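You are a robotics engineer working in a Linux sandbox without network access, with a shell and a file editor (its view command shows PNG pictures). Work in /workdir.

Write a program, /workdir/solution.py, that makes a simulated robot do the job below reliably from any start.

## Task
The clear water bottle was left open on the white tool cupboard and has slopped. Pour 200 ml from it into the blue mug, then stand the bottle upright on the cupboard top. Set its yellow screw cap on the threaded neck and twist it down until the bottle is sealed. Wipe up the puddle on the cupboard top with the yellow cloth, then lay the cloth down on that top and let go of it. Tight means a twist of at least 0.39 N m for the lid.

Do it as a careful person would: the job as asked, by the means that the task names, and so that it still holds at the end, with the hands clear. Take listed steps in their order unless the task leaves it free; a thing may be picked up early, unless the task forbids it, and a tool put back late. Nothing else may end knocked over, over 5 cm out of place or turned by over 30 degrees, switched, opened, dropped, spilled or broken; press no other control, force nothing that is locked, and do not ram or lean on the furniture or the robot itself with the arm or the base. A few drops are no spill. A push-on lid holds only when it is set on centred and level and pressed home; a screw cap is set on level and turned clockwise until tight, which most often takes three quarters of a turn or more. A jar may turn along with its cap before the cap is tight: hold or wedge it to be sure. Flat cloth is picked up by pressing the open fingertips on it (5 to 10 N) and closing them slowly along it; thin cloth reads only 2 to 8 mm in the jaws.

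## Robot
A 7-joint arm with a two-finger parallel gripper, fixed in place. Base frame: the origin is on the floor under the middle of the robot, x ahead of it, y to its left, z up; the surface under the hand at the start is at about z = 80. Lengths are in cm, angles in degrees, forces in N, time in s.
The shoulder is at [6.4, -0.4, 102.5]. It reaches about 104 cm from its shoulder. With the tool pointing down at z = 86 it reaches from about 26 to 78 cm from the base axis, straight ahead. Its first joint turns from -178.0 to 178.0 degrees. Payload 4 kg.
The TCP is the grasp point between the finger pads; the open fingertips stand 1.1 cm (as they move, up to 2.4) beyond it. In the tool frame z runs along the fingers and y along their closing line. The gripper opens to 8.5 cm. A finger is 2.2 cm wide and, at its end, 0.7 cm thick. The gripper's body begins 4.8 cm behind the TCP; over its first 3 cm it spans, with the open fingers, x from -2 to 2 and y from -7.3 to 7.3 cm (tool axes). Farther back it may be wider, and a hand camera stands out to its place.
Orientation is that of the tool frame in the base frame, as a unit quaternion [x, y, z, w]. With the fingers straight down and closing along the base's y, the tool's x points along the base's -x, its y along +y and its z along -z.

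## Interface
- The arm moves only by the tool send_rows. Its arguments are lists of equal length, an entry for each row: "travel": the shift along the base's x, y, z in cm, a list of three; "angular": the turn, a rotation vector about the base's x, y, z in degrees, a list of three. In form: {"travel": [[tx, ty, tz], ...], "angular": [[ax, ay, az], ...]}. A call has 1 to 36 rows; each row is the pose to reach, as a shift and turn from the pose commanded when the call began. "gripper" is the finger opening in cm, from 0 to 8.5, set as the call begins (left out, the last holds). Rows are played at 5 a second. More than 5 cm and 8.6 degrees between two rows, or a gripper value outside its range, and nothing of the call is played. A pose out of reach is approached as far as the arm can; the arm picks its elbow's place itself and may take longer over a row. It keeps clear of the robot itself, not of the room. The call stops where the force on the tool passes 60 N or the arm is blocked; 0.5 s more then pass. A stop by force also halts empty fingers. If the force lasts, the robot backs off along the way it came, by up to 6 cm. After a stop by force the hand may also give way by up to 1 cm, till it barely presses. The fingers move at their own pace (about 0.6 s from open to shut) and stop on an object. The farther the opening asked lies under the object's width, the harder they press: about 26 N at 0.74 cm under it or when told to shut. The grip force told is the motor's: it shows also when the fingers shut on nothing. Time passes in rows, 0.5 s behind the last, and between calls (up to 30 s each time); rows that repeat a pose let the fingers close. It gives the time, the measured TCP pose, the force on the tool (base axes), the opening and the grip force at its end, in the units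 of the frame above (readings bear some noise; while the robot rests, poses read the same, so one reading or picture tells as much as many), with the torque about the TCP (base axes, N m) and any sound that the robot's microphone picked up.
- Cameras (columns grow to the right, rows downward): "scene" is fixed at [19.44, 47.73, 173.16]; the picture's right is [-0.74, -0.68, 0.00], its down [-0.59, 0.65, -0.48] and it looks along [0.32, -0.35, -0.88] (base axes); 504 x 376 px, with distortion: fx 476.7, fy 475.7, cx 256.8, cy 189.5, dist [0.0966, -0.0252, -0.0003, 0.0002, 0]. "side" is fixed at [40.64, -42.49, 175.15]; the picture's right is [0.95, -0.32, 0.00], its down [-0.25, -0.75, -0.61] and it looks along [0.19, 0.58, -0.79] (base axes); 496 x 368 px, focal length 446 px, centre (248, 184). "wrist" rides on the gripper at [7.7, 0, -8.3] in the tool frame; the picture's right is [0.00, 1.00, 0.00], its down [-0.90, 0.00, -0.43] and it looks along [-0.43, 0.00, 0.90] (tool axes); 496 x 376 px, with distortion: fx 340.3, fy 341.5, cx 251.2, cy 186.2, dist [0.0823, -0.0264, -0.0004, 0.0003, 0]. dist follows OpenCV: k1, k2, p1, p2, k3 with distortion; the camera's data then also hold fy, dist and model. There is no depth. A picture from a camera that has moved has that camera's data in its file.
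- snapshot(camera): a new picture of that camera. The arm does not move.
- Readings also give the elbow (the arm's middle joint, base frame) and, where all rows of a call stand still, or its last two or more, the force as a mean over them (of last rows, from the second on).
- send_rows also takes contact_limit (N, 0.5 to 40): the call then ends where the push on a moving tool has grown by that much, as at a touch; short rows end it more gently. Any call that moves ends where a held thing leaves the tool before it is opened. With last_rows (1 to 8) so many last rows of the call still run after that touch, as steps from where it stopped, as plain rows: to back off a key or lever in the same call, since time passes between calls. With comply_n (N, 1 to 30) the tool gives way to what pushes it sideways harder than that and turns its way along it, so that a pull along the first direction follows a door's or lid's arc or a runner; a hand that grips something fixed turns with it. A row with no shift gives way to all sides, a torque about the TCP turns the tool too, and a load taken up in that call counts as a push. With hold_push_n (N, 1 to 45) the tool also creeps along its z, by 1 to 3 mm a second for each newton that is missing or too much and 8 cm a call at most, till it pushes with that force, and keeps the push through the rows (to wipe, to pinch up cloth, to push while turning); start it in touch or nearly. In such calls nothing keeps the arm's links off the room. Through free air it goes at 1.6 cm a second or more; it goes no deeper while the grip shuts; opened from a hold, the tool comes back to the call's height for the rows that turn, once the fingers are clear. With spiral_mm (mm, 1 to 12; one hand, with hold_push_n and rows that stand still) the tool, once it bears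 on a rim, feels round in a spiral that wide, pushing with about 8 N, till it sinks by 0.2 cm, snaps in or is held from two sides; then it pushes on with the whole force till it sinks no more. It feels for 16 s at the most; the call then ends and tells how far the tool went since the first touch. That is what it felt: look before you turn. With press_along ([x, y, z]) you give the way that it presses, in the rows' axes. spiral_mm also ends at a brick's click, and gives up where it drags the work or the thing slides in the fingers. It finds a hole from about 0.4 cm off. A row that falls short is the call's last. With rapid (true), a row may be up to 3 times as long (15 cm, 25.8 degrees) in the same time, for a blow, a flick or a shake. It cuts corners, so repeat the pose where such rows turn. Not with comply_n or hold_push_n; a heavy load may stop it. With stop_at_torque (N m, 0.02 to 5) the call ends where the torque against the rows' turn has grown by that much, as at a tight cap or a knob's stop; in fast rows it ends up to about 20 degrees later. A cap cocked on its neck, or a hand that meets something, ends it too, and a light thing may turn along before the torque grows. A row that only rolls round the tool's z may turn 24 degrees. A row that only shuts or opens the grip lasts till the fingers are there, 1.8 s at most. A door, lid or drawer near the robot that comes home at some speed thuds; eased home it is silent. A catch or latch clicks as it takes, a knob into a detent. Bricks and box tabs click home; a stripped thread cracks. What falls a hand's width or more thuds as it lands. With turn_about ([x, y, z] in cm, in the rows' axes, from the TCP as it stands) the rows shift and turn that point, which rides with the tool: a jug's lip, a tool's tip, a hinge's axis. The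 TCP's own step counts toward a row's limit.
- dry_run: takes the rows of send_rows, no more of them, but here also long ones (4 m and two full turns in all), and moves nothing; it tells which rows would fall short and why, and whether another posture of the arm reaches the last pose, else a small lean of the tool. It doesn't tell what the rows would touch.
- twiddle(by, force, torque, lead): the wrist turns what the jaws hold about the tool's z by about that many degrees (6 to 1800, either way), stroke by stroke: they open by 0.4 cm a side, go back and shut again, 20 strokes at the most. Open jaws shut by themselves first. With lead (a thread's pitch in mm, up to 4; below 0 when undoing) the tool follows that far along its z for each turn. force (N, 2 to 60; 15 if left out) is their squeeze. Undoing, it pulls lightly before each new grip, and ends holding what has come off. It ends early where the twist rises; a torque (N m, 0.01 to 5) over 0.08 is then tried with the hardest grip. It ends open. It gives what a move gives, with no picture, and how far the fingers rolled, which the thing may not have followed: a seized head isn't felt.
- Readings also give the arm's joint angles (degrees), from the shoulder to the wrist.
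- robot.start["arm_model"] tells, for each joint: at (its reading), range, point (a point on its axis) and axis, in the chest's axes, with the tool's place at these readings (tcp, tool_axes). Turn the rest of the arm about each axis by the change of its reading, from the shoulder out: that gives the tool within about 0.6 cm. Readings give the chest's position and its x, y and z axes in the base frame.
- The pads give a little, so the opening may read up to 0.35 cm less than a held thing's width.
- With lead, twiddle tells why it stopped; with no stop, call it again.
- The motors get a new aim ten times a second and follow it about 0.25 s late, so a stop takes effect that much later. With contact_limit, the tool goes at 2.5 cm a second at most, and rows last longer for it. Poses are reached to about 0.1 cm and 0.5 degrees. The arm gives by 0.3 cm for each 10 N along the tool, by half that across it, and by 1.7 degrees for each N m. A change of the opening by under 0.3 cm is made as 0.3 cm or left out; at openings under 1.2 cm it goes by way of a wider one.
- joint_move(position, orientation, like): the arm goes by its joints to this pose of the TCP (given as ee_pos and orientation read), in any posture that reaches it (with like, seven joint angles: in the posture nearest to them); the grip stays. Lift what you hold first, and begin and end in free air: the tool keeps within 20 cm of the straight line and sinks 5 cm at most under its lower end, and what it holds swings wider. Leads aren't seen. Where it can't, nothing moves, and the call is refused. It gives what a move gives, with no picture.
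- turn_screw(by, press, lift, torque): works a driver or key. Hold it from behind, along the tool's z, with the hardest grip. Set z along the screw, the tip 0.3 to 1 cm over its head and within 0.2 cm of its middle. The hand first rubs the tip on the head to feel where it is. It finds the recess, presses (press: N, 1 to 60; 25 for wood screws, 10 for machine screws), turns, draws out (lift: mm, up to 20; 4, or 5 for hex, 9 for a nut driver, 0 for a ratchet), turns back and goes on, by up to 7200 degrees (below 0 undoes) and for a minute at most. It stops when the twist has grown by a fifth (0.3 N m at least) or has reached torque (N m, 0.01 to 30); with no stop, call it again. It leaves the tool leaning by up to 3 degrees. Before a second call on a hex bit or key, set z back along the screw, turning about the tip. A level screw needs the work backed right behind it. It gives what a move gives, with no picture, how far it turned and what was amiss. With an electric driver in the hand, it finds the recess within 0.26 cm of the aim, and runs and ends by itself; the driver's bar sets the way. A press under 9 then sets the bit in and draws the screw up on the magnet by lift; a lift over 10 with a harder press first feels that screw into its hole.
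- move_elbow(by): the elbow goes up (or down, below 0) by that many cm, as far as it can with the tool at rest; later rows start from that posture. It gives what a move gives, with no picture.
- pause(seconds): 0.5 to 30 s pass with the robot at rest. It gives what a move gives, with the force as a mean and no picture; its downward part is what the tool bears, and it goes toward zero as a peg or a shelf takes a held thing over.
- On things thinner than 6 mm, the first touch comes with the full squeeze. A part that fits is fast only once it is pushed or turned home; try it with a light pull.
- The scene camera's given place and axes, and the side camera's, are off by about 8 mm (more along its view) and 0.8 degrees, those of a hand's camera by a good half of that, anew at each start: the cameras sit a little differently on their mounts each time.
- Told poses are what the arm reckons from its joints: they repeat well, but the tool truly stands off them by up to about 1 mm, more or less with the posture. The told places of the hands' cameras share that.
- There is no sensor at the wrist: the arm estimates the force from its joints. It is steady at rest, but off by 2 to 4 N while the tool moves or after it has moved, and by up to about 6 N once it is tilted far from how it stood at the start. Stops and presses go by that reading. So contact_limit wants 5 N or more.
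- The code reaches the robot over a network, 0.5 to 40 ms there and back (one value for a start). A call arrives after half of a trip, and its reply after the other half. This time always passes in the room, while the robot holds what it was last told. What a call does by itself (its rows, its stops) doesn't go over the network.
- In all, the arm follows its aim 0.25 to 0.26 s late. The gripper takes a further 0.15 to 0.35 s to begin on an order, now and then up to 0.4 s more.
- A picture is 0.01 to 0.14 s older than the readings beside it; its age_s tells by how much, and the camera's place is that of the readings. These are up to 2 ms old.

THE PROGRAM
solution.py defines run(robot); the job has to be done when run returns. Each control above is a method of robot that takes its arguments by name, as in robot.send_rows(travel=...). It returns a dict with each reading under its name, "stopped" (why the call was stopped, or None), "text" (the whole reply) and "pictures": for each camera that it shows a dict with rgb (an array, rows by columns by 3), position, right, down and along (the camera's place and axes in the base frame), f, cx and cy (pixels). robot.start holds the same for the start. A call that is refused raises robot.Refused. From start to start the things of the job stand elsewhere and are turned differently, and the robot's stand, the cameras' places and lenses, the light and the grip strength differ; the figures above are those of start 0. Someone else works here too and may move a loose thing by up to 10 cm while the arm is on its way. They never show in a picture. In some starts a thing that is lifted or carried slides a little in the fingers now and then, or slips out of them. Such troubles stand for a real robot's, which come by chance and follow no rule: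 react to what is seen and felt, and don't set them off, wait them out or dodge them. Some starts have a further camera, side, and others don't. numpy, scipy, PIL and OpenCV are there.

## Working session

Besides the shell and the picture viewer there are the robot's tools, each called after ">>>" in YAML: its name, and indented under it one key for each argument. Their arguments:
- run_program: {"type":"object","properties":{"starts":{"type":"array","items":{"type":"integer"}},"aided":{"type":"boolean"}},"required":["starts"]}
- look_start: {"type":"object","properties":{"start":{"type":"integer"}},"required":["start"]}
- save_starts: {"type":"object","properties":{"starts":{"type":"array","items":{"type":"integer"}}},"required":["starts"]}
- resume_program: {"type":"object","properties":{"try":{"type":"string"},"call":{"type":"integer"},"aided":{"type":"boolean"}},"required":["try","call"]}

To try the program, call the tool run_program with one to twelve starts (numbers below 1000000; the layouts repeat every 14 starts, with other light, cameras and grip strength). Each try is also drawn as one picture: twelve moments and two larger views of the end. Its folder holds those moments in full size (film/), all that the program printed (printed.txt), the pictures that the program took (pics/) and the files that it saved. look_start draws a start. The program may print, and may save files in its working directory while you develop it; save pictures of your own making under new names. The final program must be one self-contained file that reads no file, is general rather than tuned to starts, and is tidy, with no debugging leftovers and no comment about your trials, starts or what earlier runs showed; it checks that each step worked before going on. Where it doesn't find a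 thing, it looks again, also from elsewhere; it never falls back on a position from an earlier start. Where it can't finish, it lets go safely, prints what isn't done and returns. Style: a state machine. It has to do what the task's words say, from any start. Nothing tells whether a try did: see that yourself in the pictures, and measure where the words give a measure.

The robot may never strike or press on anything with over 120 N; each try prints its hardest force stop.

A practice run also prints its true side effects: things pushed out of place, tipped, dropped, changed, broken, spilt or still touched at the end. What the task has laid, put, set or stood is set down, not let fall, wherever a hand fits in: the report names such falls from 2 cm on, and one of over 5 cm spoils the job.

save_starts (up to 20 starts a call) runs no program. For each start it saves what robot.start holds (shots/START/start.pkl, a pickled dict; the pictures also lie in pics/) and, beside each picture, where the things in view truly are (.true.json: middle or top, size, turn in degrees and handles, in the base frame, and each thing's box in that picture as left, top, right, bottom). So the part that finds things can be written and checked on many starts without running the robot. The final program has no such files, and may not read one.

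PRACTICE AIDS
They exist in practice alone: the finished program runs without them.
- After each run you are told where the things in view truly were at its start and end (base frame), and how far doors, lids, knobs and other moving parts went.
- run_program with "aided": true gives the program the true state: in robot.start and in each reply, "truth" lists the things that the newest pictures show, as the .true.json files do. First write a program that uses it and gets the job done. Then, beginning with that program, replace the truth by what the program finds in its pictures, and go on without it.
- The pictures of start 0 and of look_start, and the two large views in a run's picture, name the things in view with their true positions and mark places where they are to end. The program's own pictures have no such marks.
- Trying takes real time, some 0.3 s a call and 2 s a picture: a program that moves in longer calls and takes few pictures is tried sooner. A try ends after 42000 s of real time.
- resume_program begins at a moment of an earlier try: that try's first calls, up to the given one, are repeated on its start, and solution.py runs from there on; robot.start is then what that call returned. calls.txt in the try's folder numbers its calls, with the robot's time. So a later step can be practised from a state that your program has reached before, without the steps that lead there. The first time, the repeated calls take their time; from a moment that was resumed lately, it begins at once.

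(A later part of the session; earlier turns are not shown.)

View /workdir/runs/053_start1034/film.png

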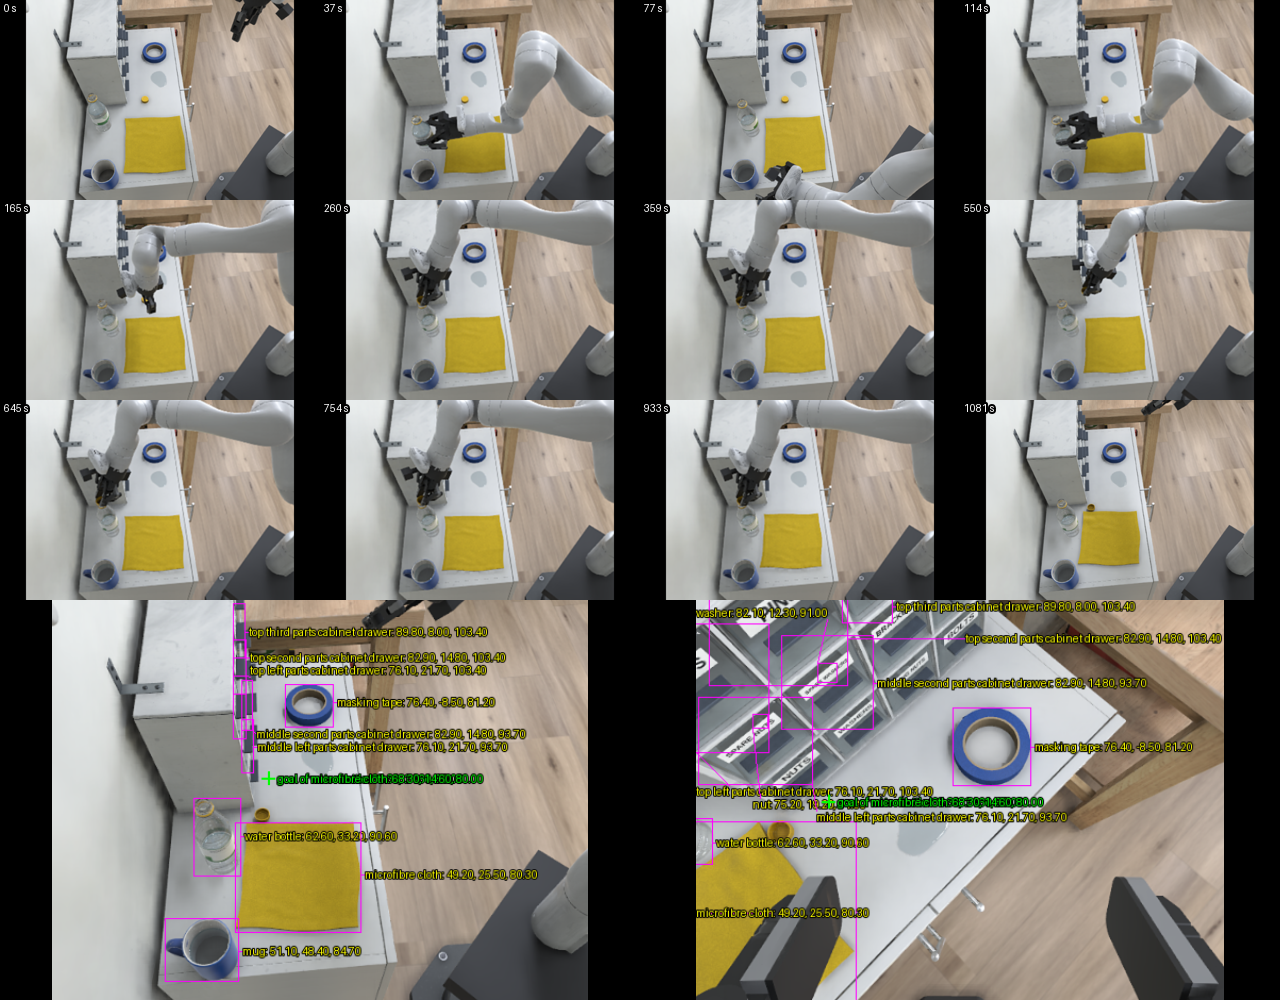

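```bash
cd /workdir; cat src/p5_job.py
```

```text
from p4_job import *


# ------------------------------------------------------------------- the job

class Job:
    """The state machine. Each state is a method that returns the next one, or None at the end."""
    VISITS = 10  # to one state, at most
    WEIGHINGS = 4  # between two steps of the tilt
    FIRST_ML = 70  # of the step that starts the flow, at most
    TAPS = 30  # of the cap on the neck after one look, at most

    def __init__(self, robot):
        self.refused = robot.Refused
        self.arm, self.room = Arm(robot), Room()
        self.eyes = Eyes(robot, self.arm, self.room)
        self.moves = Moves(self.arm, Kinematics(robot.start), self.room)
        self.visits = Counter()
        self.to_do = ["pour the water", "stand the bottle up", "seal the bottle", "wipe up the puddle",
                      "lay the cloth down"]
        self.held = None  # name of what is in the fingers
        self.home = None  # tool pose at which that was picked up
        self.confirmed = False  # whether a thing hidden from the last look was then seen in its place from elsewhere
        self.to_pour = True  # whether the mug is known to need more
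        self.fill = USUAL_FILL  # ml in the bottle, and the doubt of that
        self.in_mug = 0.0
        self.stroke = None  # of the hand on the cap
        self.cap_in_hand = None  # middle of its underside, in the tool frame
        self.cap_look = None  # its yellow in the hand camera's picture
        self.cap_home = None  # where it lay
        self.wedge = None  # the way into the corner

    def run(self):
        state = self.survey
        try:
            while state:
                self.visits[state.__name__] += 1
                if self.visits[state.__name__] > self.VISITS:
                    raise Stuck(f"the step '{state.__name__}' keeps failing")
                state = state()
        except Exception as trouble:  # whatever it is, nothing may stay in the hand
            print(f"Stopped: {trouble}.")
            self.let_go()
        print(f"Not done: {', '.join(self.to_do)}." if self.to_do else "The job is done.")

    def finished(self, step):
        if step in self.to_do:
            self.to_do.remove(step)

    def let_go(self):
        """Puts what is held back where it came from, and takes the hand away."""
        arm = self.arm
        with suppress(self.refused):
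            if self.held:
                arm.move(self.home.raised_to(max(arm.pose.height, self.home.height + 2)), step=1.5, contact_limit=15)
                self.set_down(self.home.height + (2.0 if self.held == "cloth" else 0.0))
                arm.grip(min(arm.width + 2.5, 8.5))
            arm.move(arm.pose.moved(-6 * arm.pose.R[:, 2]), contact_limit=10)

    # ---------------------------------------------------- getting about, looking

    @staticmethod
    def need(plan, aim):
        if plan is None:
            raise Stuck(f"the arm finds no way to {aim}")
        return plan

    def travel(self, plan, opening):
        """Takes the empty hand to where a plan begins."""
        arm, kinematics = self.arm, self.moves.kinematics
        route = self.moves.planner.joint_route(arm.joints, plan.joints, arm.width)
        for pose, joints in zip([*map(kinematics.pose, route[:-1]), plan.path[0]], route):
            try:
                arrived = arm.swing(pose, joints)
            except self.refused:
                arrived = arm.play([*map(kinematics.pose, np.linspace(arm.joints, joints, 20)[1:-1]), pose, pose],
                                   contact_limit=20)
            if not arrived:
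                raise Stuck("the arm was stopped on its way")
        if abs(opening - arm.width) > 0.3:
            arm.grip(opening, rows=2)

    def look_at(self, target, distance, turn=-15, pitch=62, roll=0):
        self.travel(self.need(self.moves.view(self.eyes.pose_for, target, distance, turn, pitch, roll), "look"), 8.5)
        return self.eyes.look()

    def search(self, name):
        """Looks for a thing where it was last, then all over the top; gives the picture that shows it."""
        last, height = self.room.place_of(name), dict(bottle=16.0, mug=5.0).get(name, 0.0)
        spots = [] if last is None else [(last + height * UP, 50 if name == "cloth" else 36, -20, 70)]
        spots += [(self.room.point(u, v, height / 2), 50, turn, 70)
                  for u, v, turn in ((-22, 5, 0), (-2, -8, -30), (-14, 10, -50), (-26, -8, 20), (20, -8, -45))]
        for spot in spots:
            view = self.look_at(*spot)
            if name in view.found:
                return view
        raise Stuck(f"the {name} is nowhere to be seen")

    def find(self, name):
        """Looks for a thing from here, and else from elsewhere."""
        if name not in self.eyes.look().found:
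            self.search(name)

    def last_look(self, name, aimed_at):
        """The small shift that a thing needs after one more look, or None if it has to be planned for anew."""
        before = dict(self.room.places)
        if name not in self.eyes.look().found and not self.confirmed:
            self.search(name)
            self.confirmed = apart(self.room.places[name], aimed_at) < 0.7
            return None
        self.confirmed = False
        shift = self.room.places[name] - aimed_at
        others_stand = all(apart(place, self.room.places[other]) < 1.5 for other, place in before.items())
        return shift if np.linalg.norm(shift) < 0.7 and others_stand else None

    def set_down(self, height):
        """Lowers what is held until it bears, at a little under that height of the TCP at the latest."""
        arm = self.arm
        for _ in range(3):
            before = arm.force[2]
            if not arm.touch(min(height - 0.25 - arm.pose.height, 0) * UP) or arm.pose.height < height + 0.2:
                return
            if arm.force[2] - before > 5:
                return

    # ------------------------------------------------------------------ survey

    def survey(self):
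        """Finds the cupboard and the things on it."""
        eyes, room = self.eyes, self.room
        if not eyes.guess_cupboard():
            return self.look_round
        views = []
        for u, v, h, *how in ((-21, 7, 6, 50, -10, 70, 0), (3, -6, 0, 44, -35, 68, 0), (-23, 11, 9, 42, -40, 60, -90)):
            views.append(self.look_at(room.point(u, v, h), *how))
            fit = eyes.fit_cupboard()
        if fit < 0.5:
            return self.look_round
        for name in ("puddle", "cloth"):
            if not any(name in view.found for view in views):
                self.search(name)
        for name in 2 * ("mug", "bottle", "cap"):
            if not eyes.is_sure_of(name):
                self.search(name)
        eyes.renew_fixed()
        eyes.learn_blue()
        return self.take_bottle

    def look_round(self):
        """Takes new pictures, with the hand turned and a little higher."""
        arm = self.arm
        arm.move(arm.pose.turned(UP, np.copysign(50, arm.joints[6]), arm.pose.p).moved(2 * UP), contact_limit=15)
        self.eyes.snap()
        self.eyes.renew_fixed()
        return self.survey

    # ----------------------------------------------------------------- pouring

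    def take_bottle(self):
        arm, moves, aimed_at = self.arm, self.moves, self.room.places["bottle"]
        plan = self.need(moves.grasp(), "grasp the bottle")
        moves.grip_pitch, opening = plan.detail
        moves.grip_height = GRASP_HEIGHT
        self.travel(plan, opening)
        shift = self.last_look("bottle", aimed_at)
        if shift is None:
            return self.take_bottle
        leaning = self.room.bottle_may_lean()
        if leaning:
            shift += 0.7 * unit(self.room.place_of("cloth") - aimed_at)
        grasp = plan.path[-1].moved(shift)
        arm.move(grasp.backed(5.5))
        arm.move(grasp, grasp, step=1.2)
        arm.grip(5.3, rows=5)
        if not 5.45 < arm.width < 6.4:
            self.leave_bottle()
            return self.take_bottle
        self.held, self.home = "bottle", grasp
        self.eyes.forget("bottle")
        lifted = grasp.moved(CARRY_HEIGHT * UP)
        if not (self.carry([lifted]) and self.carry([lifted.backed(5.5)])):
            return self.save_bottle
        return self.pour if self.to_pour and not leaning else self.stand_bottle

    def holds_bottle(self):
        """Whether the bottle is still in the fingers and has not slid far down; notes how far it has."""
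        arm, moves = self.arm, self.moves
        if arm.width < 5.45:
            return False
        height = self.eyes.height_of_grip(arm.pose.R @ pointing(0, moves.grip_pitch).T @ pointing(0, 0),
                                          moves.grip_height)
        if height is None or height < moves.grip_height + 1.1:
            return True
        moves.grip_height = height
        return False

    def carry(self, poses):
        """Moves the bottle gently, a short leg at a time; False as soon as it has slipped."""
        rows = through([self.arm.pose, *poses], 1.2)
        for leg in np.array_split(np.arange(len(rows)), int(np.ceil(len(rows) / 7))):
            self.arm.play([rows[i] for i in leg])
            if not self.holds_bottle():
                return False
        return True

    def save_bottle(self):
        """A bottle that has slid is stood down, to be taken anew. On the cloth's edge it could topple,
        so from near there it is first carried clear, if the fingers still have it by its body."""
        arm, height = self.arm, self.moves.grip_height
        if arm.width > 5.45:
            if height < GRASP_HEIGHT + 2.6 and self.room.gap_to("cloth", arm.pose.p) < 5.4:
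                arm.move(arm.pose.raised_to(height + CARRY_HEIGHT), step=1.0)
                return self.stand_bottle
            self.set_down(GRASP_HEIGHT)
        self.leave_bottle()
        return self.take_bottle

    def leave_bottle(self):
        arm = self.arm
        arm.grip(8.5)
        self.held = None
        self.eyes.forget("bottle")
        self.room.places["bottle"] = at_height(arm.pose.p, 0)
        arm.move(arm.pose.backed(6), arm.pose.backed(9).moved(11 * UP), step=2.0)
        self.find("bottle")

    def pour(self):
        arm = self.arm
        way, heading, side = self.need(self.moves.pour(), "pour").detail
        if not self.carry(way):
            return self.save_bottle
        pose_at, flow = partial(self.moves.pour_pose, heading, side), Flow(*self.fill)
        tilt = flow.safe_tilt
        arm.play([pose_at(angle) for angle in np.linspace(0, tilt, 20)])
        if self.holds_bottle():
            if self.visits["pour"] > 4 or not self.eyes.mug_has_moved():
                tilt = self.meter_out(flow, pose_at, tilt)
                self.in_mug, self.fill = self.in_mug + flow.poured, (flow.remaining, 15.0)
            self.to_pour = False
        arm.play([pose_at(angle) for angle in np.linspace(tilt, 0, 18)])
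        return self.stand_bottle if self.holds_bottle() else self.save_bottle

    def meter_out(self, flow, pose_at, tilt):
        """Tips the bottle in a few steps, weighing it between them; gives the tilt it ends at.

        A large pour cannot be reckoned closely, so it is aimed a little short."""
        arm, upright = self.arm, pose_at(0).R.T @ UP
        wanted = np.interp(TARGET_ML - self.in_mug, [0, 30, TARGET_ML], [0, 30, 0.87 * TARGET_ML])

        def true_tilt():
            return np.degrees(np.arccos((arm.pose.R @ upright)[2]))

        def turn(tilts, rows):
            arm.play([pose_at(angle) for angle in tilts])
            flow.turned(rows, true_tilt(), arm.time)
            return tilts[-1]

        flow.time, flow.tilt, weighings = arm.time, tilt, self.WEIGHINGS
        for _ in range(40):
            soon, later = flow.outcomes(0, [1.1, 3.5])
            if soon > wanted or arm.width < 5.45:
                break
            if weighings >= self.WEIGHINGS and tilt < 97 and later < wanted:
                amount = wanted + 5 if flow.poured > 15 else min(wanted + 5, flow.poured + self.FIRST_ML)
                steps = np.arange(1, 98.6 - tilt, 0.5)
                step = np.interp(amount, flow.outcomes(steps, 3.8, caution=1), steps)
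                rows = int(np.ceil(step / flow.ON))
                tilt, weighings = turn(np.linspace(tilt, tilt + step, rows + 1)[1:], rows), 0
            else:
                arm.rest()
                flow.weighed(arm.force[2], true_tilt(), arm.time)
                weighings += 1
        wait = np.abs(flow.outcomes(0, flow.ROW * np.arange(7)) - wanted).argmin()
        return turn([tilt] * wait + [tilt - flow.BACK * row for row in range(1, 7)], 6)

    def stand_bottle(self):
        plan = self.need(self.moves.stand(), "stand the bottle up")
        if not self.carry(plan.detail):
            return self.save_bottle
        self.set_down(plan.path[0].height)
        self.leave_bottle()
        return self.take_bottle if self.to_pour or self.room.bottle_may_lean() else self.check_mug

    def check_mug(self):
        """Reads the mug's level until two views agree; what is missing is poured after."""
        readings = []
        for turn, pitch in ((10, 54), (-35, 58), (-60, 52), (35, 62)):
            view = self.look_at(at_height(self.room.places["mug"], 7), 24, turn, pitch)
            reading = water_in_mug(view if "mug" in view.found else self.search("mug"))
            if reading is None:
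                continue
            if agreeing := [other for other in readings if abs(other - reading) < 6]:
                self.in_mug = np.mean([reading, *agreeing])
                break
            readings.append(reading)
        if self.in_mug < TARGET_ML - 8 and self.visits["check_mug"] < 4:
            self.eyes.renew_fixed()
            self.eyes.learn_blue()
            self.to_pour = True
            return self.take_bottle
        self.finished("stand the bottle up")
        if abs(self.in_mug - TARGET_ML) < 20:
            self.finished("pour the water")
        print(f"The mug holds {self.in_mug:.0f} ml.")
        return self.take_cap

    # ----------------------------------------------------------------- capping

    def take_cap(self):
        arm, aimed_at = self.arm, self.room.places["cap"]
        plan = self.need(self.moves.pick_cap(), "pick the cap up")
        self.travel(plan, CAP_OPENING)
        shift = self.last_look("cap", aimed_at)
        if shift is None:
            return self.take_cap
        grip, high, self.stroke = plan.detail
        grip = grip.moved(shift)
        arm.move(grip.moved(1.5 * UP), grip.moved(0.5 * UP), grip, grip, step=2.0)
        arm.settle_at(grip)
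        arm.grip(2.5)
        self.held, self.home, self.cap_home = "cap", grip, self.room.places["cap"]
        self.cap_in_hand = arm.pose.to_local(self.cap_home) * [1, 0, 1]
        view = self.eyes.snap()
        self.cap_look = view.yellow * view.paint(cylinder(self.cap_home, CAP_RADIUS + 0.3, CAP_HEIGHT + 0.3, -0.1))
        if not self.holds_cap():
            return self.put_cap_back
        self.eyes.forget("cap")
        arm.move(grip.moved(2 * UP), high)
        return self.set_cap

    def holds_cap(self):
        return 2.85 < self.arm.width < 3.45

    def cap_sits_well(self, view):
        """Whether the cap is still where it was gripped."""
        return self.holds_cap() and (view.yellow * self.cap_look).sum() > 0.9 * (self.cap_look ** 2).sum()

    def put_cap_back(self):
        """Sets a cap that sits badly in the fingers down again, to take it anew."""
        arm = self.arm
        if self.holds_cap():
            arm.move(arm.pose.raised_to(max(arm.pose.height, BOTTLE_HEIGHT + 5)))
            arm.move(self.home.raised_to(arm.pose.height))
            self.set_down(self.home.height)
            if arm.pose.height > BOTTLE_HEIGHT:  # the cap had caught on the neck and has brought the bottle along
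                return self.cap_is_on
        arm.grip(CAP_OPENING)
        arm.move(arm.pose.moved(5 * UP))
        self.held = None
        self.room.places["cap"] = at_height(self.home.to_base(self.cap_in_hand), 0)
        self.search("cap")
        return self.take_cap

    def over_neck(self, height):
        """Tool pose that holds the cap's underside at that height on the bottle's axis."""
        axes = pointing(self.stroke.heading, 90 - self.stroke.lean)
        return Pose(at_height(self.room.places["bottle"], height) - axes @ self.cap_in_hand, axes)

    def set_cap(self):
        arm, aimed_at = self.arm, self.room.places["bottle"]
        arm.move(sighting(aimed_at, self.over_neck(0).R, PAST_CAP))
        view = self.eyes.look(skip=("cap",))
        if "bottle" not in view.found or apart(self.room.places["bottle"], aimed_at) > 1.5:
            return self.put_cap_back
        if not self.cap_sits_well(view):
            return self.put_cap_back
        if self.tap_cap_on():
            return self.cap_is_on
        arm.move(arm.pose.moved(2 * UP))
        return self.set_cap if self.visits["set_cap"] % 2 else self.put_cap_back

    def tap_cap_on(self, cell=0.03):
        """The cap has under a millimetre of play, and rubbing it round only drags the bottle along. So it
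        is tapped on the rim, each time where the neck most likely is, until it sinks; False if it does not."""
        arm, foot = self.arm, self.room.places["bottle"]
        x, y = np.mgrid[-0.6:0.6:cell, -0.6:0.6:cell]
        chance = (0.15 ** 2 + x * x + y * y) ** -2

        def underside():
            return arm.pose.to_base(self.cap_in_hand) - foot

        def tap(shift, rim):
            above = self.over_neck(rim + 0.35).moved(shift)
            arm.move(arm.pose.raised_to(max(arm.pose.height, above.height)), above, above, step=1.5)
            arm.touch(-1.25 * UP, limit=5, step=0.125)

        tap(0.5 * direction(self.stroke.heading), BOTTLE_HEIGHT + 0.3)  # off the middle, to feel the rim's height
        arm.press(6, -UP, rows=4)
        self.unload(-UP)
        rims = [underside()[2]]
        for _ in range(self.TAPS):
            if not self.holds_cap() or abs(rims[-1] - BOTTLE_HEIGHT) > 0.8:
                break
            likeliest, rim = cv2.GaussianBlur(chance, (0, 0), 0.05 / cell).argmax(), np.median(rims[-5:])
            tap([x.flat[likeliest], y.flat[likeliest], 0], max(rim, rims[-1]))
            if underside()[2] < rim - 0.12:
                arm.press(8, -UP)
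                self.unload(-UP)
                if underside()[2] < rim - 0.4:
                    return self.holds_cap()
            at_x, at_y, height = underside()
            chance[np.hypot(x - at_x, y - at_y) < 0.08] *= 0.2
            rims.append(height)
        return False

    def cap_is_on(self):
        self.eyes.shapes["bottle"] = CAPPED
        self.eyes.shapes.pop("cap", None)
        self.leave_cap()
        return self.thread_cap

    def unload(self, along):
        """Takes the push along a direction off, so that the hand stays put when it opens."""
        for _ in range(4):
            push = -self.arm.force @ along
            if push < 3.5:
                return
            self.arm.play([self.arm.pose.moved(-0.045 * push * along)] * 2)

    def thread_cap(self):
        """Runs the cap down stroke by stroke. Once it seats, the bottle merely turns along."""
        arm, aimed_at = self.arm, self.room.places["bottle"]
        plan = self.need(self.moves.thread(), "turn the cap")
        self.travel(plan, 4.6)
        shift = self.last_look("bottle", aimed_at)
        if shift is None:
            return self.thread_cap
        heading, lean, span = plan.detail
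        axis = at_height(aimed_at + shift, CAP_SEAT + 0.15)
        start = cap_grip(axis, heading, lean, 0.25)
        self.cap_in_hand = start.to_local(axis)
        arm.move(start.moved(2.5 * UP), start, start, step=1.5)
        for _ in range(int(np.ceil(430 / span))):
            arm.grip(0, rows=3)
            arm.press(8, -UP, rows=4)
            arm.press(8, -UP, arc(arm.pose, -UP, span, axis))
            self.unload(-UP)
            arm.grip(4.6, rows=2)
            arm.play([*arc(start, -UP, span, axis)[::-1], start, start])
        self.leave_cap()
        return self.tighten_cap

    def tighten_cap(self):
        """Carries the bottle by its cap to where it can be tilted into the corner."""
        arm, aimed_at = self.arm, self.room.places["bottle"]
        plan = self.need(self.moves.wedge(), "wedge the bottle in the corner")
        self.travel(plan, 4.6)
        shift = self.last_look("bottle", aimed_at)
        if shift is None:
            return self.tighten_cap
        self.wedge = plan.detail
        grip, stood = self.wedge.grip.moved(shift), self.wedge.stood
        arm.move(grip.moved(1.5 * UP), grip, grip, step=1.5)
        arm.settle_at(grip)
        arm.grip(0)
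        self.held, self.home = "bottle", stood
        self.cap_in_hand = arm.pose.to_local(at_height(aimed_at + shift, CAP_SEAT)) * [1, 0, 1]
        arm.move(grip.moved(1.2 * UP), step=0.4)
        if self.holds_cap():
            arm.move(stood.moved(1.2 * UP), step=1.0)
        if not self.holds_cap():
            return self.regrip_cap
        if not arm.touch(-2.0 * UP, limit=7, step=0.15):
            return self.cap_came_off
        return self.twist_in_corner if arm.pose.height < stood.height + 0.3 else self.regrip_cap

    def leave_cap(self):
        """Opens the fingers on the bottle's cap and looks where the bottle stands."""
        arm, under = self.arm, self.arm.pose.to_base(self.cap_in_hand)
        arm.grip(4.8)
        self.held = None
        arm.move(arm.pose.moved(3 * UP), sighting(under, arm.pose.R))
        self.eyes.forget("bottle")
        self.room.places["bottle"] = at_height(under, 0)
        self.find("bottle")

    def regrip_cap(self):
        """Stands a bottle that has slid in the fingers down, to take it anew."""
        if self.holds_cap():
            self.set_down(self.home.height)
        self.leave_cap()
        return self.tighten_cap

    def cap_came_off(self):
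        """The bottle did not come along, so the thread has not taken: the cap has to be set on anew."""
        self.held, self.home = "cap", Pose(self.cap_home - self.arm.pose.R @ self.cap_in_hand, self.arm.pose.R)
        self.eyes.shapes = dict(SHAPES)
        self.eyes.current.pop("bottle", None)
        return self.put_cap_back

    def twist_in_corner(self):
        arm, (_, stood, tilting, away, slide) = self.arm, self.wedge
        on_axis, down = self.cap_in_hand, stood.R.T @ -UP
        self.home = stood
        arm.play([stood, *tilting])
        wedged = arm.touch(-(slide + 2.5) * away, limit=12, step=0.5)
        twist = self.twist(on_axis, down) if wedged and self.holds_cap() else 0.0
        turned = tilting[-1].R.T @ arm.pose.R
        back = [Pose(pose.to_base(on_axis - turned @ on_axis), pose.R @ turned) for pose in [*tilting[::-1], stood]]
        arm.move(back[0], step=0.7)
        arm.play(back)
        arm.touch(-1.2 * UP)
        self.leave_cap()
        if twist < TIGHT_NM and self.visits["twist_in_corner"] < 3:
            return self.tighten_cap
        if twist >= TIGHT_NM:
            self.finished("seal the bottle")
        print(f"The cap took a twist of {twist:.2f} N m.")
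        return self.check_puddle

    def twist(self, on_axis, down):
        """Turns the cap of the wedged bottle in strokes, pushing ever harder; gives the greatest twist felt."""
        arm, touched, twists = self.arm, self.arm.pose.p, [0.0]
        axis = arm.pose.R @ down

        def turning(degrees, step):
            return arc(arm.pose, axis, degrees, arm.pose.to_base(on_axis), step)

        def pads_slip():
            return (arm.pose.p - touched) @ axis > 0.55

        for push in min(arm.squeeze, 36.0) * np.array([0.86, 0.98, 1.08]):
            arm.press(push, axis, rows=12)
            idle, turned = arm.torque @ axis, 0.0
            while turned < WEDGE_TWIST and not pads_slip():
                arm.press(push, axis, turning(WEDGE_TWIST / 2, 2.0))
                twists.append(idle - arm.torque @ axis)
                turned += WEDGE_TWIST / 2
            slipped = pads_slip()
            self.unload(axis)
            if slipped:
                break
            arm.play(turning(-turned, 4.0))
        return max(twists)

    # ------------------------------------------------------------------ wiping

    def check_puddle(self):
        """Takes a fresh look at the puddle and at what stands beside it."""
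        self.look_at(self.room.place_of("puddle") + 6 * self.room.frame.R[:, 0], 46, -35, 68)
        return self.take_cloth

    def take_cloth(self):
        arm = self.arm
        self.search("cloth")
        plan = self.need(self.moves.pinch(), "pick the cloth up")
        self.travel(plan, CLOTH_OPENING)
        if self.eyes.cloth_has_moved():
            return self.take_cloth
        pinch = plan.path[-1]
        arm.move(pinch.moved(3 * UP))
        arm.touch(-3.5 * UP, limit=5, step=0.2)
        arm.press(7, -UP, rows=5)
        for opening in (5.2, 3.9, 2.6, 1.3, 0):
            arm.press(7, -UP, rows=4, gripper=opening)
        self.held, self.home = "cloth", pinch
        arm.move(arm.pose.moved(5 * UP), step=1.0)
        arm.move(plan.path[0], step=2.0)
        return self.wipe if self.holds_cloth() else self.take_cloth

    def holds_cloth(self):
        if self.arm.width < 0.15:
            self.held = None
        return self.held is not None

    def wipe(self):
        arm = self.arm
        (above, poses), lifted = self.need(self.moves.wipe(), "wipe").detail, arm.pose
        arm.move(above, poses[0].moved(1.5 * UP), step=2.0)
        if self.holds_cloth():
            arm.press(7, -UP, rows=8)
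            for goal in [*poses[1:], *poses[-2::-1]]:
                arm.press(7, -UP, through([arm.pose, goal.raised_to(arm.pose.height)], 0.9))
        arm.move(arm.pose.raised_to(lifted.height), lifted, step=2.0)
        return self.lay_cloth if self.holds_cloth() else self.take_cloth

    def lay_cloth(self):
        arm = self.arm
        arm.move(arm.pose.raised_to(5.5), step=1.5)
        arm.touch(-2.0 * UP, limit=5)
        arm.grip(6.0)
        self.held = None
        arm.move(arm.pose.moved(15 * UP))
        return self.check_top

    def check_top(self):
        """Sees that the cloth lies on the top and that the puddle is gone."""
        self.search("cloth")
        self.finished("lay the cloth down")
        place = self.room.place_of("puddle")
        self.eyes.forget("puddle")
        wet = self.look_at(place, 36, -35, 68).found.get("puddle")
        if wet is None or apart(wet, place) > 14:
            self.finished("wipe up the puddle")
        elif self.visits["check_top"] < 3:
            return self.take_cloth
        return None


def run(robot):
    Job(robot).run()
```

```bash
cd /workdir; sed -n 1,5p runs/053_start1034/calls.txt | cut -c1-250; wc runs/053_start1034/calls.txt; ls runs/053_start1034/pics | head -100 | tr '\n' ' '
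```

```text
1 11.1 s joint_move
2 11.1 s snapshot
3 13.6 s joint_move
4 13.6 s snapshot
5 17.3 s joint_move
  670  2680 14532 runs/053_start1034/calls.txt
000_scene.json 000_scene.png 000_side.json 000_side.png 000_wrist.json 000_wrist.png 003_wrist.json 003_wrist.png 005_wrist.json 005_wrist.png 008_wrist.json 008_wrist.png 009_scene.json 009_scene.png 010_side.json 010_side.png 013_wrist.json 013_wrist.png 019_wrist.json 019_wrist.png 021_wrist.json 021_wrist.png 024_wrist.json 024_wrist.png 027_wrist.json 027_wrist.png 028_scene.json 028_scene.png 029_side.json 029_side.png 042_wrist.json 042_wrist.png 045_wrist.json 045_wrist.png 050_wrist.json 050_wrist.png 052_wrist.json 052_wrist.png 056_wrist.json 056_wrist.png 057_scene.json 057_scene.png 058_side.json 058_side.png 063_wrist.json 063_wrist.png 069_wrist.json 069_wrist.png 077_wrist.json 077_wrist.png 079_wrist.json 079_wrist.png 085_wrist.json 085_wrist.png 087_wrist.json 087_wrist.png 090_wrist.json 090_wrist.png 092_wrist.json 092_wrist.png 093_scene.json 093_scene.png 094_side.json 094_side.png 107_wrist.json 107_wrist.png 109_wrist.json 109_wrist.png 116_wrist.json 116_wrist.png 119_wrist.json 119_wrist.png 122_wrist.json 122_wrist.png 127_wrist.json 127_wrist.png 131_wrist.json 131_wrist.png 134_wrist.json 134_wrist.png 140_wrist.json 140_wrist.png 143_wrist.json 143_wrist.png 146_wrist.json 146_wrist.png 150_wrist.json 150_wrist.png 234_wrist.json 234_wrist.png 237_wrist.json 237_wrist.png 240_wrist.json 240_wrist.png 243_wrist.json 243_wrist.png 316_wrist.json 316_wrist.png 397_wrist.json 397_wrist.png 
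```

```bash
cd /workdir; awk '{printf "%s:%s:%s ", $1,$2,substr($4,1,4)}' runs/053_start1034/calls.txt | fold -w 4000 | head -c 9000 | tr ' ' '\n' | grep -v ':send' | tr '\n' ' '; echo; ls runs/053_start1034/pics | grep png | tail -32 | tr '\n' ' '; cat dev/harness.py dev/stage1.py dev/hybrid.py dev/use.sh
```

```text
1:11.1:join 2:11.1:snap 3:13.6:join 4:13.6:snap 5:17.3:join 6:17.3:snap 7:17.6:snap 8:17.7:snap 9:24.4:join 10:24.4:snap 15:33.4:snap 17:35.1:snap 19:37.1:snap 21:42.5:snap 22:42.5:snap 23:42.6:snap 25:45.2:paus 26:46.2:paus 27:47.2:paus 28:48.2:paus 30:50.2:paus 31:51.2:paus 34:57.8:snap 36:59.7:snap 40:66.7:snap 41:69.8:join 42:69.8:snap 43:73.2:join 44:76.3:join 45:76.3:snap 46:76.5:snap 47:76.6:snap 48:79.4:join 49:81.8:join 50:86.0:join 51:86.0:snap 56:92.7:snap 62:100.6:snap 63:101.7:join 64:101.7:snap 69:108.8:snap 71:111.1:snap 73:113.8:snap 75:119.2:snap 76:119.3:snap 77:119.3:snap 79:121.3:paus 80:122.3:paus 81:123.3:paus 82:124.4:paus 84:126.1:paus 85:127.1:paus 88:133.1:snap 90:135.8:snap 96:145.1:snap 97:148.3:join 98:148.3:snap 99:151.7:join 100:154.9:join 101:154.9:snap 102:164.6:join 103:168.6:join 105:169.9:snap 108:174.0:snap 111:178.5:snap 114:185.5:join 116:186.8:snap 117:189.4:join 119:190.9:snap 122:194.9:snap 125:198.6:snap 198:325.4:join 200:326.9:snap 201:329.2:join 203:330.9:snap 206:334.9:snap 209:339.3:snap 277:440.8:snap 278:442.9:sen d 351:568.6:join 353:569.9:snap 354:572.1:join 356:573.6:snap 359:577.4:snap 362:581.2:snap 430:683.1:snap 503:809.0:join 505:810.3:snap 506:812.5:join 508:813.8:snap 511:817.5:snap 514:821.2:snap 545:868. 581:920.9:snap 6 
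109_wrist.png 116_wrist.png 119_wrist.png 122_wrist.png 127_wrist.png 131_wrist.png 134_wrist.png 140_wrist.png 143_wrist.png 146_wrist.png 150_wrist.png 234_wrist.png 237_wrist.png 240_wrist.png 243_wrist.png 316_wrist.png 397_wrist.png 400_wrist.png 403_wrist.png 407_wrist.png 478_wrist.png 556_wrist.png 559_wrist.png 562_wrist.png 565_wrist.png 634_wrist.png 713_wrist.png 715_wrist.png 717_wrist.png 720_wrist.png 723_wrist.png 725_wrist.png """dev wrapper: logs the states, compares with the truth; never part of the solution"""
import sys,time,pickle,os; sys.path[:0]=['/workdir/src','/workdir/dev']
import p5_job as J
from p5_job import *
np.set_printoptions(precision=2,suppress=True,linewidth=220)
LOG=[]
class Spy:
    def __init__(s,robot):
        s.r=robot; s.start=robot.start; s.Refused=robot.Refused; s.truth={}; s.n=0; s.t0=time.time(); s.calls=[]; s.see(robot.start); s.job=None; s.state=''
    def see(s,r):
        for t in r.get('truth',[]): s.truth[t['name']]=t
    def __getattr__(s,name):
        def f(**k):
            s.n+=1
            if s.n>900: raise RuntimeError('budget')
            try: r=getattr(s.r,name)(**k)
            except s.Refused as e:
                s.calls.append(dict(n=s.n,call=name,state=s.state,args=k,refused=str(e),truth={})); LOG.append('   ! %d %s refused: %s %s'%(s.n,name,e,np.round(k.get('like',0)))); raise
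            s.see(r)
            e={x:r[x] for x in r if x not in('pictures','text','truth','arm_model')}; e.update(n=s.n,call=name,state=s.state,args=k,truth=dict(s.truth))
            if name=='snapshot': e['pic']=r['pictures'][k['camera']]; e['ee']=s.last; 
            if 'ee_pos' in r: s.last=(r['ee_pos'],r['orientation'],r['grip_width'])
            s.calls.append(e)
            if r.get('sound') or (r.get('stopped') and 'changed by as much' not in r['stopped']): LOG.append('   ! %d %s %s %s'%(s.n,name,r.get('stopped'),r.get('sound')))
            return r
        return f
NAMES={'bottle':'water bottle','cap':'lid','mug':'mug','tape':'masking tape'}
def true_place(spy,n):
    t=spy.truth.get(NAMES[n])
    if t is None: return None
    p=np.array(t['centre'],float)
    return p-1.9*direction(t['yaw']) if n=='mug' else p
def rel(spy):
    l,b=spy.truth['lid'],spy.truth['water bottle']; ax=unit(np.array(l['centre'])-b['centre']); xs=[]
    for t in (l,b):
        h=direction(t['yaw']); xs.append(unit(h-UP*(h@ax)/ax[2]))
    return np.degrees(np.arctan2(np.cross(xs[0],xs[1])@ax,xs[0]@xs[1]))
def errors(job):
    spy=job.arm.robot; out=[]
    if not spy.truth or job.room.frame is None: return ''
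    for n,p in job.room.places.items():
        t=true_place(spy,n)
        if t is not None: out.append('%s %.2f'%(n,apart(p,t)))
    st=spy.state
    if st in('pour','check_mug'): out.append('ML %.0f left %.0f'%(job.in_mug,job.fill[0]))
    if st in('save_bottle','stand_bottle','take_bottle','cap_is_on'): out.append('tilt %s grip %.1f'%(spy.truth['water bottle'].get('tilt'),job.moves.grip_height))
    if st in('set_cap','thread_cap','tighten_cap','twist_in_corner','check_top') and 'lid' in spy.truth: out.append('REL %.1f lid z %.1f'%(rel(spy),spy.truth['lid']['centre'][2]))
    if job.held=='bottle' and st in('take_bottle','pour'): out.append('inhand %s'%job.arm.pose.to_local(spy.truth['water bottle']['centre']))
    return ' '.join(out)
def make(robot,quiet=False):
    spy=Spy(robot); job=Job(spy); spy.job=job
    for n in ['survey','take_bottle','pour','stand_bottle','check_mug','take_cap','set_cap','thread_cap','tighten_cap','take_cloth','wipe','lay_cloth','check_top','check_puddle','put_cap_back','look_round','save_bottle','cap_is_on','regrip_cap','cap_came_off','twist_in_corner']:
        if hasattr(job,n):
            def wrap(fn,n=n):
                def g():
                    spy.state=n; n0=spy.n; t0=time.process_time()
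                    try: return fn()
                    except Exception:
                        import traceback; LOG.append('   '+traceback.format_exc()); raise
                    finally: LOG.append('%s #%d-%d t=%.0f cpu=%.0f | %s'%(n,n0+1,spy.n,job.arm.time,time.process_time()-t0,errors(job)))
                g.__name__=n; return g
            setattr(job,n,wrap(getattr(job,n)))
    mo=job.meter_out
    def meter_out(flow,*a):
        r=mo(flow,*a); LOG.append('   flow poured %.0f fill %.0f'%(flow.poured,flow.poured+flow.remaining)); return r
    job.meter_out=meter_out
    tw=job.twist
    def twist(*a):
        r=tw(*a); LOG.append('   twist %.2f squeeze %.0f'%(r,job.arm.squeeze)); return r
    job.twist=twist
    return spy,job
def finish(spy,job):
    st={k:v for k,v in spy.start.items()}
    pickle.dump(dict(start=st,calls=spy.calls),open('calls.pkl','wb'))
    open('log.txt','w').write('\n'.join(LOG)+'\n')
from harness import *
def run(robot):
    spy,job=make(robot)
    try: job.run()
    finally:
        finish(spy,job); print(' / '.join(l.split(' #')[0] for l in LOG if not l.startswith(' ')))
"""replays the first calls of a run, then goes on with the live robot (for resume_program)"""
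from replay import *
class Hybrid:
    def __init__(s,run,n,live):
        s.rep=Replay(run,n); s.live=live; s.start=s.rep.start; s.Refused=live.Refused; s.rep.Refused=live.Refused; s.n=n
    def __getattr__(s,name):
        return getattr(s.rep if s.rep.i<s.n else s.live,name)
printf "import sys\nsys.path.insert(0,'/workdir/dev')\nfrom $1 import run\n" > /workdir/solution.py
```

```bash
cd /workdir; cat src/p3_eyes.py
```

```text
from p2_vision import *


class Eyes:
    """Takes pictures and keeps the room up to date. The sightings of things that
    stand still also tell how the hand camera really sits on its mount."""

    def __init__(self, robot, arm, room):
        self.robot, self.arm, self.room = robot, arm, room
        self.shapes = dict(SHAPES)
        self.fixed = {name: View(picture) for name, picture in robot.start["pictures"].items() if name != "wrist"}
        self.known_blue = dict.fromkeys(self.fixed, False)
        self.learn_blue()
        self.error = np.zeros(6)  # shift and turn of the hand camera, in its own axes
        self.views = []
        self.tracks = []  # one for each stay of a thing at one place
        self.current = {}  # name -> its present track
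        first = self._hand_view(robot.start["pictures"]["wrist"])
        self.mount = Pose(arm.pose.to_local(first.told.p), arm.pose.R.T @ first.told.R)

    def _hand_view(self, picture):
        view = View(picture)
        view.camera = self._corrected(view.told, self.error)
        view.hide_fingers(self.arm.pose, self.arm.width)
        self.views.append(view)
        return view

    @staticmethod
    def _corrected(told, error):
        return Pose(told.to_base(error[:3]), told.R @ Rotation.from_rotvec(error[3:], degrees=True).as_matrix())

    def pose_for(self, target, heading, pitch, distance, roll=0.0):
        """Tool pose from which the camera sees a target a little above the picture's middle."""
        along = direction(heading, pitch)
        x, y, z = pointing(heading, pitch + 6).T
        axes = rotation(along, roll) @ np.column_stack([y, -x, z]) @ self.mount.R.T
        return Pose(target - distance * along - axes @ self.mount.p, axes)

    def snap(self):
        return self._hand_view(self.robot.snapshot(camera="wrist")["pictures"]["wrist"])

    def look(self, skip=()):
        """Takes a picture with the hand camera and notes the things in it."""
        view = self.snap()
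        self.note(view, skip)
        return view

    def note(self, view, skip=()):
        """Enters what a picture shows; a thing that is off its old line of sight has been moved."""
        for name, foot in self._round_things(view, skip).items():
            shape, track = self.shapes[name], self.current.get(name)
            anchor = at_height(foot, (shape.low + shape.high) / 2)
            ray = anchor - view.camera.p
            leeway = 0.4 + np.linalg.norm(ray) / 50
            if not track or np.linalg.norm(np.cross(track["anchor"] - anchor, unit(ray))) > leeway:
                track = self.current[name] = dict(anchor=anchor, sightings=[])
                self.tracks.append(track)
            track["sightings"].append((view.told, unit(ray @ view.camera.R)))
            view.found[name] = foot
        self._adjust()
        if "mug" in view.found:
            self._note_handle(view)
        self._note_cloth(view)
        self._note_puddle(view)

    def forget(self, name):
        """Drops what is known of a thing's place."""
        for table in (self.current, self.room.places, self.room.outlines):
            table.pop(name, None)

    def is_sure_of(self, name):
        """Whether two pictures have shown a round thing at the same place."""
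        return name in self.current and len(self.current[name]["sightings"]) > 1

    def _round_things(self, view, skip):
        """The round things that show: each is tried where it was, and on the patches of its colour."""
        guesses = [(name, foot) for name, foot in self.room.places.items() if name in self.shapes]
        for name, shape in self.shapes.items():
            for outline in blobs(getattr(view, shape.colour) * view.clear > 0.4, 25)[:8]:
                guess = view.on_level((outline.min(0) + outline.max(0)) / 2, (shape.low + shape.high) / 2)[0]
                width = np.ptp(outline, axis=0).max() * view.camera.to_local(guess)[2] / view.lens[0, 0]
                strayed = self.is_sure_of(name) and apart(guess, self.room.places[name]) > 15
                if 0.6 < width / (2 * shape.radius) < 2.2 and self.room.on_top(guess, -4.0) and not strayed:
                    guesses.append((name, guess))
        matches = [(*match_shape(view, self.shapes[name], guess), name) for name, guess in guesses if name not in skip]
        things, taken = {}, np.zeros_like(view.clear)
        for fit, foot, name in sorted(matches, key=lambda match: -match[0]):
            shape = self.shapes[name]
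            if fit > shape.least and name not in things:
                body = view.paint(cylinder(foot, shape.radius, shape.high, shape.low)) * getattr(view, shape.colour)
                if (body * taken).sum() < 0.5 * body.sum():
                    things[name], taken = foot, np.maximum(taken, body > 0)
        return things

    def _adjust(self):
        """Fits the camera's mounting error and the things' places to all sightings."""
        if not self.tracks:
            return
        index, told, rays = zip(*[(i, told, ray) for i, track in enumerate(self.tracks)
                                  for told, ray in track["sightings"]])
        eyes, axes = np.array([pose.p for pose in told]), np.array([pose.R for pose in told])
        anchors = np.array([track["anchor"] for track in self.tracks])

        def misses(guess):
            anchors[:, :2] = guess[6:].reshape(-1, 2)
            offsets = np.einsum("nij,ni->nj", axes, anchors[list(index)] - eyes) - guess[:3]
            offsets = offsets @ Rotation.from_rotvec(guess[3:6], degrees=True).as_matrix()
            noise = 0.04 + 0.0015 * offsets[:, 2:]
            return np.concatenate([(np.cross(offsets, rays) / noise).ravel(), guess[:3] / 0.4, guess[3:6] / 0.4])

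        fit = least_squares(misses, np.concatenate([self.error, anchors[:, :2].ravel()]), loss="soft_l1", f_scale=2)
        self.error = fit.x[:6]
        for track, place in zip(self.tracks, fit.x[6:].reshape(-1, 2)):
            track["anchor"][:2] = place
        for view in self.views:
            view.camera = self._corrected(view.told, self.error)
        self.room.places.update({name: at_height(track["anchor"], 0) for name, track in self.current.items()})

    def _note_handle(self, view):
        """Votes for the heading of the mug's handle: blue beside the mug's own outline."""
        foot = self.room.places["mug"]
        body = view.paint(cylinder(foot, MUG_RADIUS + 0.4, MUG_HEIGHT))
        headings = np.arange(0, 360, 10)
        bow = [(5.0, 8.0), (6.2, 7.6), (7.1, 6.4), (7.2, 5.0), (6.5, 3.6), (5.2, 2.7)]
        points = np.array([[at_height(foot + out * direction(heading), h) for out, h in bow] for heading in headings])
        votes = np.nansum(view.sample((view.blue - 0.5) * (1 - body), points), axis=1)
        track = self.current["mug"]
        track["votes"] = track.get("votes", 0) + votes + (np.roll(votes, 1) + np.roll(votes, -1)) / 2
        self.room.handle = headings[track["votes"].argmax()]

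    def _note_cloth(self, view):
        """Takes the cloth's outline from a picture that shows all of it."""
        outlines = blobs(view.yellow * view.clear > 0.5, 1500)
        if outlines:
            inner = cv2.erode(view.clear, np.ones((5, 5)), borderValue=0)
            outline = view.on_level(cv2.approxPolyDP(outlines[0], 1.5, True)[:, 0], 0.4)
            if (len(outline) > 2 and area_of(outline) > 50 and self.room.on_top(middle_of(outline))
                    and inner[outlines[0][:, 1], outlines[0][:, 0]].mean() > 0.93):
                self.room.outlines["cloth"] = outline
                view.found["cloth"] = middle_of(outline)

    def _note_puddle(self, view):
        """Keeps the largest wet patch seen, as a picture may show only a part of it."""
        patches = wet_patches(view, self.room)
        if patches:
            self.room.outlines["puddle"] = max(patches[0], self.room.outlines.get("puddle", patches[0]), key=area_of)
            view.found["puddle"] = middle_of(patches[0])

    def guess_cupboard(self):
        """Places the cupboard roughly, starting from the cloth on it; False if no picture shows the cloth."""
        views = [*self.fixed.values(), *self.views]
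        outlines = [view.on_level(outline, 0.4) for view in views for outline in blobs(view.yellow > 0.5, 400)[:1]]
        outlines = [outline for outline in outlines if 100 < area_of(outline) < 900]
        if not outlines:
            return False
        self.room.outlines["cloth"] = max(outlines, key=area_of)
        self.room.frame = frame_at(search_furniture(views, middle_of(self.room.outlines["cloth"])))
        return True

    def fit_cupboard(self):
        """Places the cupboard closely, from the hand camera's pictures; gives how well it fits."""
        stages = [(4.0, 1.0, 4.0), (2.0, 0.5, 2.5), (0.9, 0.3, 1.5), (0.7, 0.12, 1.0), (0.7, 0.04, 1.0)]
        place, fit = refine_furniture(self.views, np.array([*self.room.frame.p[:2], self.room.ahead - 90]), stages)
        self.room.frame = frame_at(place)
        return fit

    def renew_fixed(self):
        """Takes new pictures with the fixed cameras."""
        self.fixed = {name: View(self.robot.snapshot(camera=name)["pictures"][name]) for name in self.fixed}

    def learn_blue(self):
        """Notes where the fixed cameras' pictures show blue while the mug's place is known."""
        for name, view in self.fixed.items():
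            self.known_blue[name] |= cv2.dilate(view.blue, np.ones((5, 5))) > 0.25

    def mug_has_moved(self):
        """Whether a fixed camera now shows blue near the mug where there was none before."""
        self.renew_fixed()
        mug, shares = self.room.places["mug"], []
        for name, view in self.fixed.items():
            new = (view.blue > 0.6) * ~self.known_blue[name] * view.paint(cylinder(mug, 15.0, MUG_HEIGHT))
            shares.append(new.sum() / max(view.paint(cylinder(mug, MUG_RADIUS, MUG_HEIGHT)).sum(), 100))
        return max(shares, default=0.0) > 0.04

    def cloth_has_moved(self):
        """Whether the hand camera, from close above, now sees bare top where the cloth's inner part was."""
        view, middle = self.snap(), self.room.place_of("cloth")
        inner = circle(at_height(middle, 0.4), 0.6 * abs(self.room.gap_to("cloth", middle)))
        return np.mean(view.sample(view.yellow, inner[None]) < 0.3) > 0.15

    def height_of_grip(self, axes, before):
        """How high on the bottle the fingers are, given its axes (x up, z away from the hand) and the last height.

        The neck ring is just out of the picture until the bottle slides down; None if it does not show.
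        """
        view, heights = self.snap(), before + np.arange(-1, 3.2, 0.05)

        def yellow(up, sideways):
            points = [[(RING_HEIGHT + up - height, y, -RING_RADIUS) for y in sideways] for height in heights]
            return np.nan_to_num(view.sample(view.yellow, Pose(self.arm.pose.p, axes).to_base(points))).mean(1)

        middle = np.linspace(-0.5, 0.5, 5)
        scores = yellow(0.08, middle) - yellow(-0.12, middle) - yellow(0.15, (-2.3, -2.1, 2.1, 2.3))
        return np.average(heights, weights=scores > 0.6) if scores.max() > 0.6 else None


# ------------------------------------------------------------------- pouring

def bottle_volume(level, tilt=0.0):
    """Water (ml) under a level, taken from the middle of the foot, in a bottle tilted so far."""
    height, slice_ = np.linspace(BORE_HEIGHTS[0], BOTTLE_HEIGHT, 210, retstep=True)
    radius, tilt = np.interp(height, BORE_HEIGHTS, BORE_RADII), np.radians(max(tilt, 1.0))
    cut = np.clip((np.asarray(level)[..., None] - height * np.cos(tilt)) / np.sin(tilt) / radius, -1, 1)
    return (radius ** 2 * (np.pi - np.arccos(cut) + cut * np.sqrt(1 - cut * cut))).sum(-1) * slice_


class Flow:
    """Reckons how much has run out of the bottle.

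    It follows many guesses of the first fill and of the true tilt through a model of
    the flow over the lip, and weighs them by how the bottle gets lighter. The force
    reading is steady only while the arm rests, so each rest has an offset of its own.
    """
    WEIR = 30.0  # ml a second with the water 1 cm over the lip
    LAG = 0.25  # seconds, of the arm behind its rows
    ROW = 0.2  # seconds
    ON, BACK = 4.0, 5.0  # degrees a row

    def __init__(self, fill, doubt):
        heads, tilts = np.linspace(0, 8, 161), np.arange(121)
        lips = BOTTLE_HEIGHT * np.cos(np.radians(tilts)) - LIP_RADIUS * np.sin(np.radians(tilts))
        # ml a second, by tilt and content
        self.table = np.array([np.interp(np.arange(520), bottle_volume(lip + heads, tilt), self.WEIR * heads ** 2)
                               for tilt, lip in zip(tilts, lips)])
        self.safe_tilt = tilts[self.table[:, int(fill + 2.5 * doubt)] == 0].max() - 3.0  # nothing flows yet
        fills, self.skews = np.array(list(product(np.linspace(-3, 3, 61), np.linspace(-3, 3, 19)))).T
        self.prior = fills ** 2 + self.skews ** 2
        self.first = np.maximum(fill + doubt * fills, 0)
        self.left = self.first.copy()
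        self.time, self.tilt, self.rests = 0.0, 0.0, []

    @property
    def weights(self):
        """How likely each guess is; a stray weighing counts for little."""
        misfit = self.prior + sum(5 * np.log1p(((rest - np.median(rest, axis=0)) / 2.6) ** 2).sum(0)
                                  for rest in self.rests if rest)
        weights = np.exp((misfit.min() - misfit) / 2)
        return weights / weights.sum()

    @property
    def poured(self):
        return self.weights @ (self.first - self.left)

    @property
    def remaining(self):
        return self.weights @ self.left

    def _drain(self, left, seconds, tilt_at):
        """What is left after that time, with the tilt given for each moment of it."""
        count = int(seconds / 0.05) + 1
        for moment in (np.arange(count) + 0.5) * seconds / count:
            cells = np.broadcast_arrays(tilt_at(moment), left)
            left = left - seconds / count * map_coordinates(self.table, cells, order=1, mode="nearest")
        return left

    def turned(self, rows, tilt, time):
        """Notes a call that turned the bottle to this tilt over its last rows, and ended then."""
        end = time - self.time - 0.5 + self.LAG
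        self.left = self._drain(self.left, time - self.time, lambda moment: self.skews + np.interp(
            moment, [end - rows * self.ROW, end], [self.tilt, tilt]))
        self.time, self.tilt = time, tilt
        self.rests.append([])

    def weighed(self, upward_force, tilt, time):
        """Notes the mean force over a short rest that ended then. It is of no use if the arm still crept."""
        middle = self._drain(self.left, time - 0.5 - self.time, lambda _: tilt + self.skews)
        if abs(tilt - self.tilt) < 0.3:
            self.rests[-1].append(upward_force / 0.00981 + middle)
        self.left, self.time, self.tilt = self._drain(middle, 0.5, lambda _: tilt + self.skews), time, tilt

    def outcomes(self, further, waits, caution=0.0):
        """Totals poured if the bottle is turned on by these angles, kept there so long and turned back."""
        further, waits = np.broadcast_arrays(np.atleast_1d(further), waits)
        guesses = np.searchsorted(np.cumsum(self.weights), np.linspace(0.02, 0.98, 25))[:, None]
        turning = np.ceil(further / self.ON) * self.ROW
        start, back = self.tilt + self.skews[guesses], self.LAG + turning + waits

        def tilt_at(moment):
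            return (start + further * np.clip((moment - self.LAG) / np.maximum(turning, 1e-6), 0, 1)
                    - np.maximum(moment - back, 0) * self.BACK / self.ROW)

        more = self.left[guesses] - self._drain(self.left[guesses], back.max() + 1.0, tilt_at)
        return self.poured + more.mean(0) + caution * more.std(0)
```

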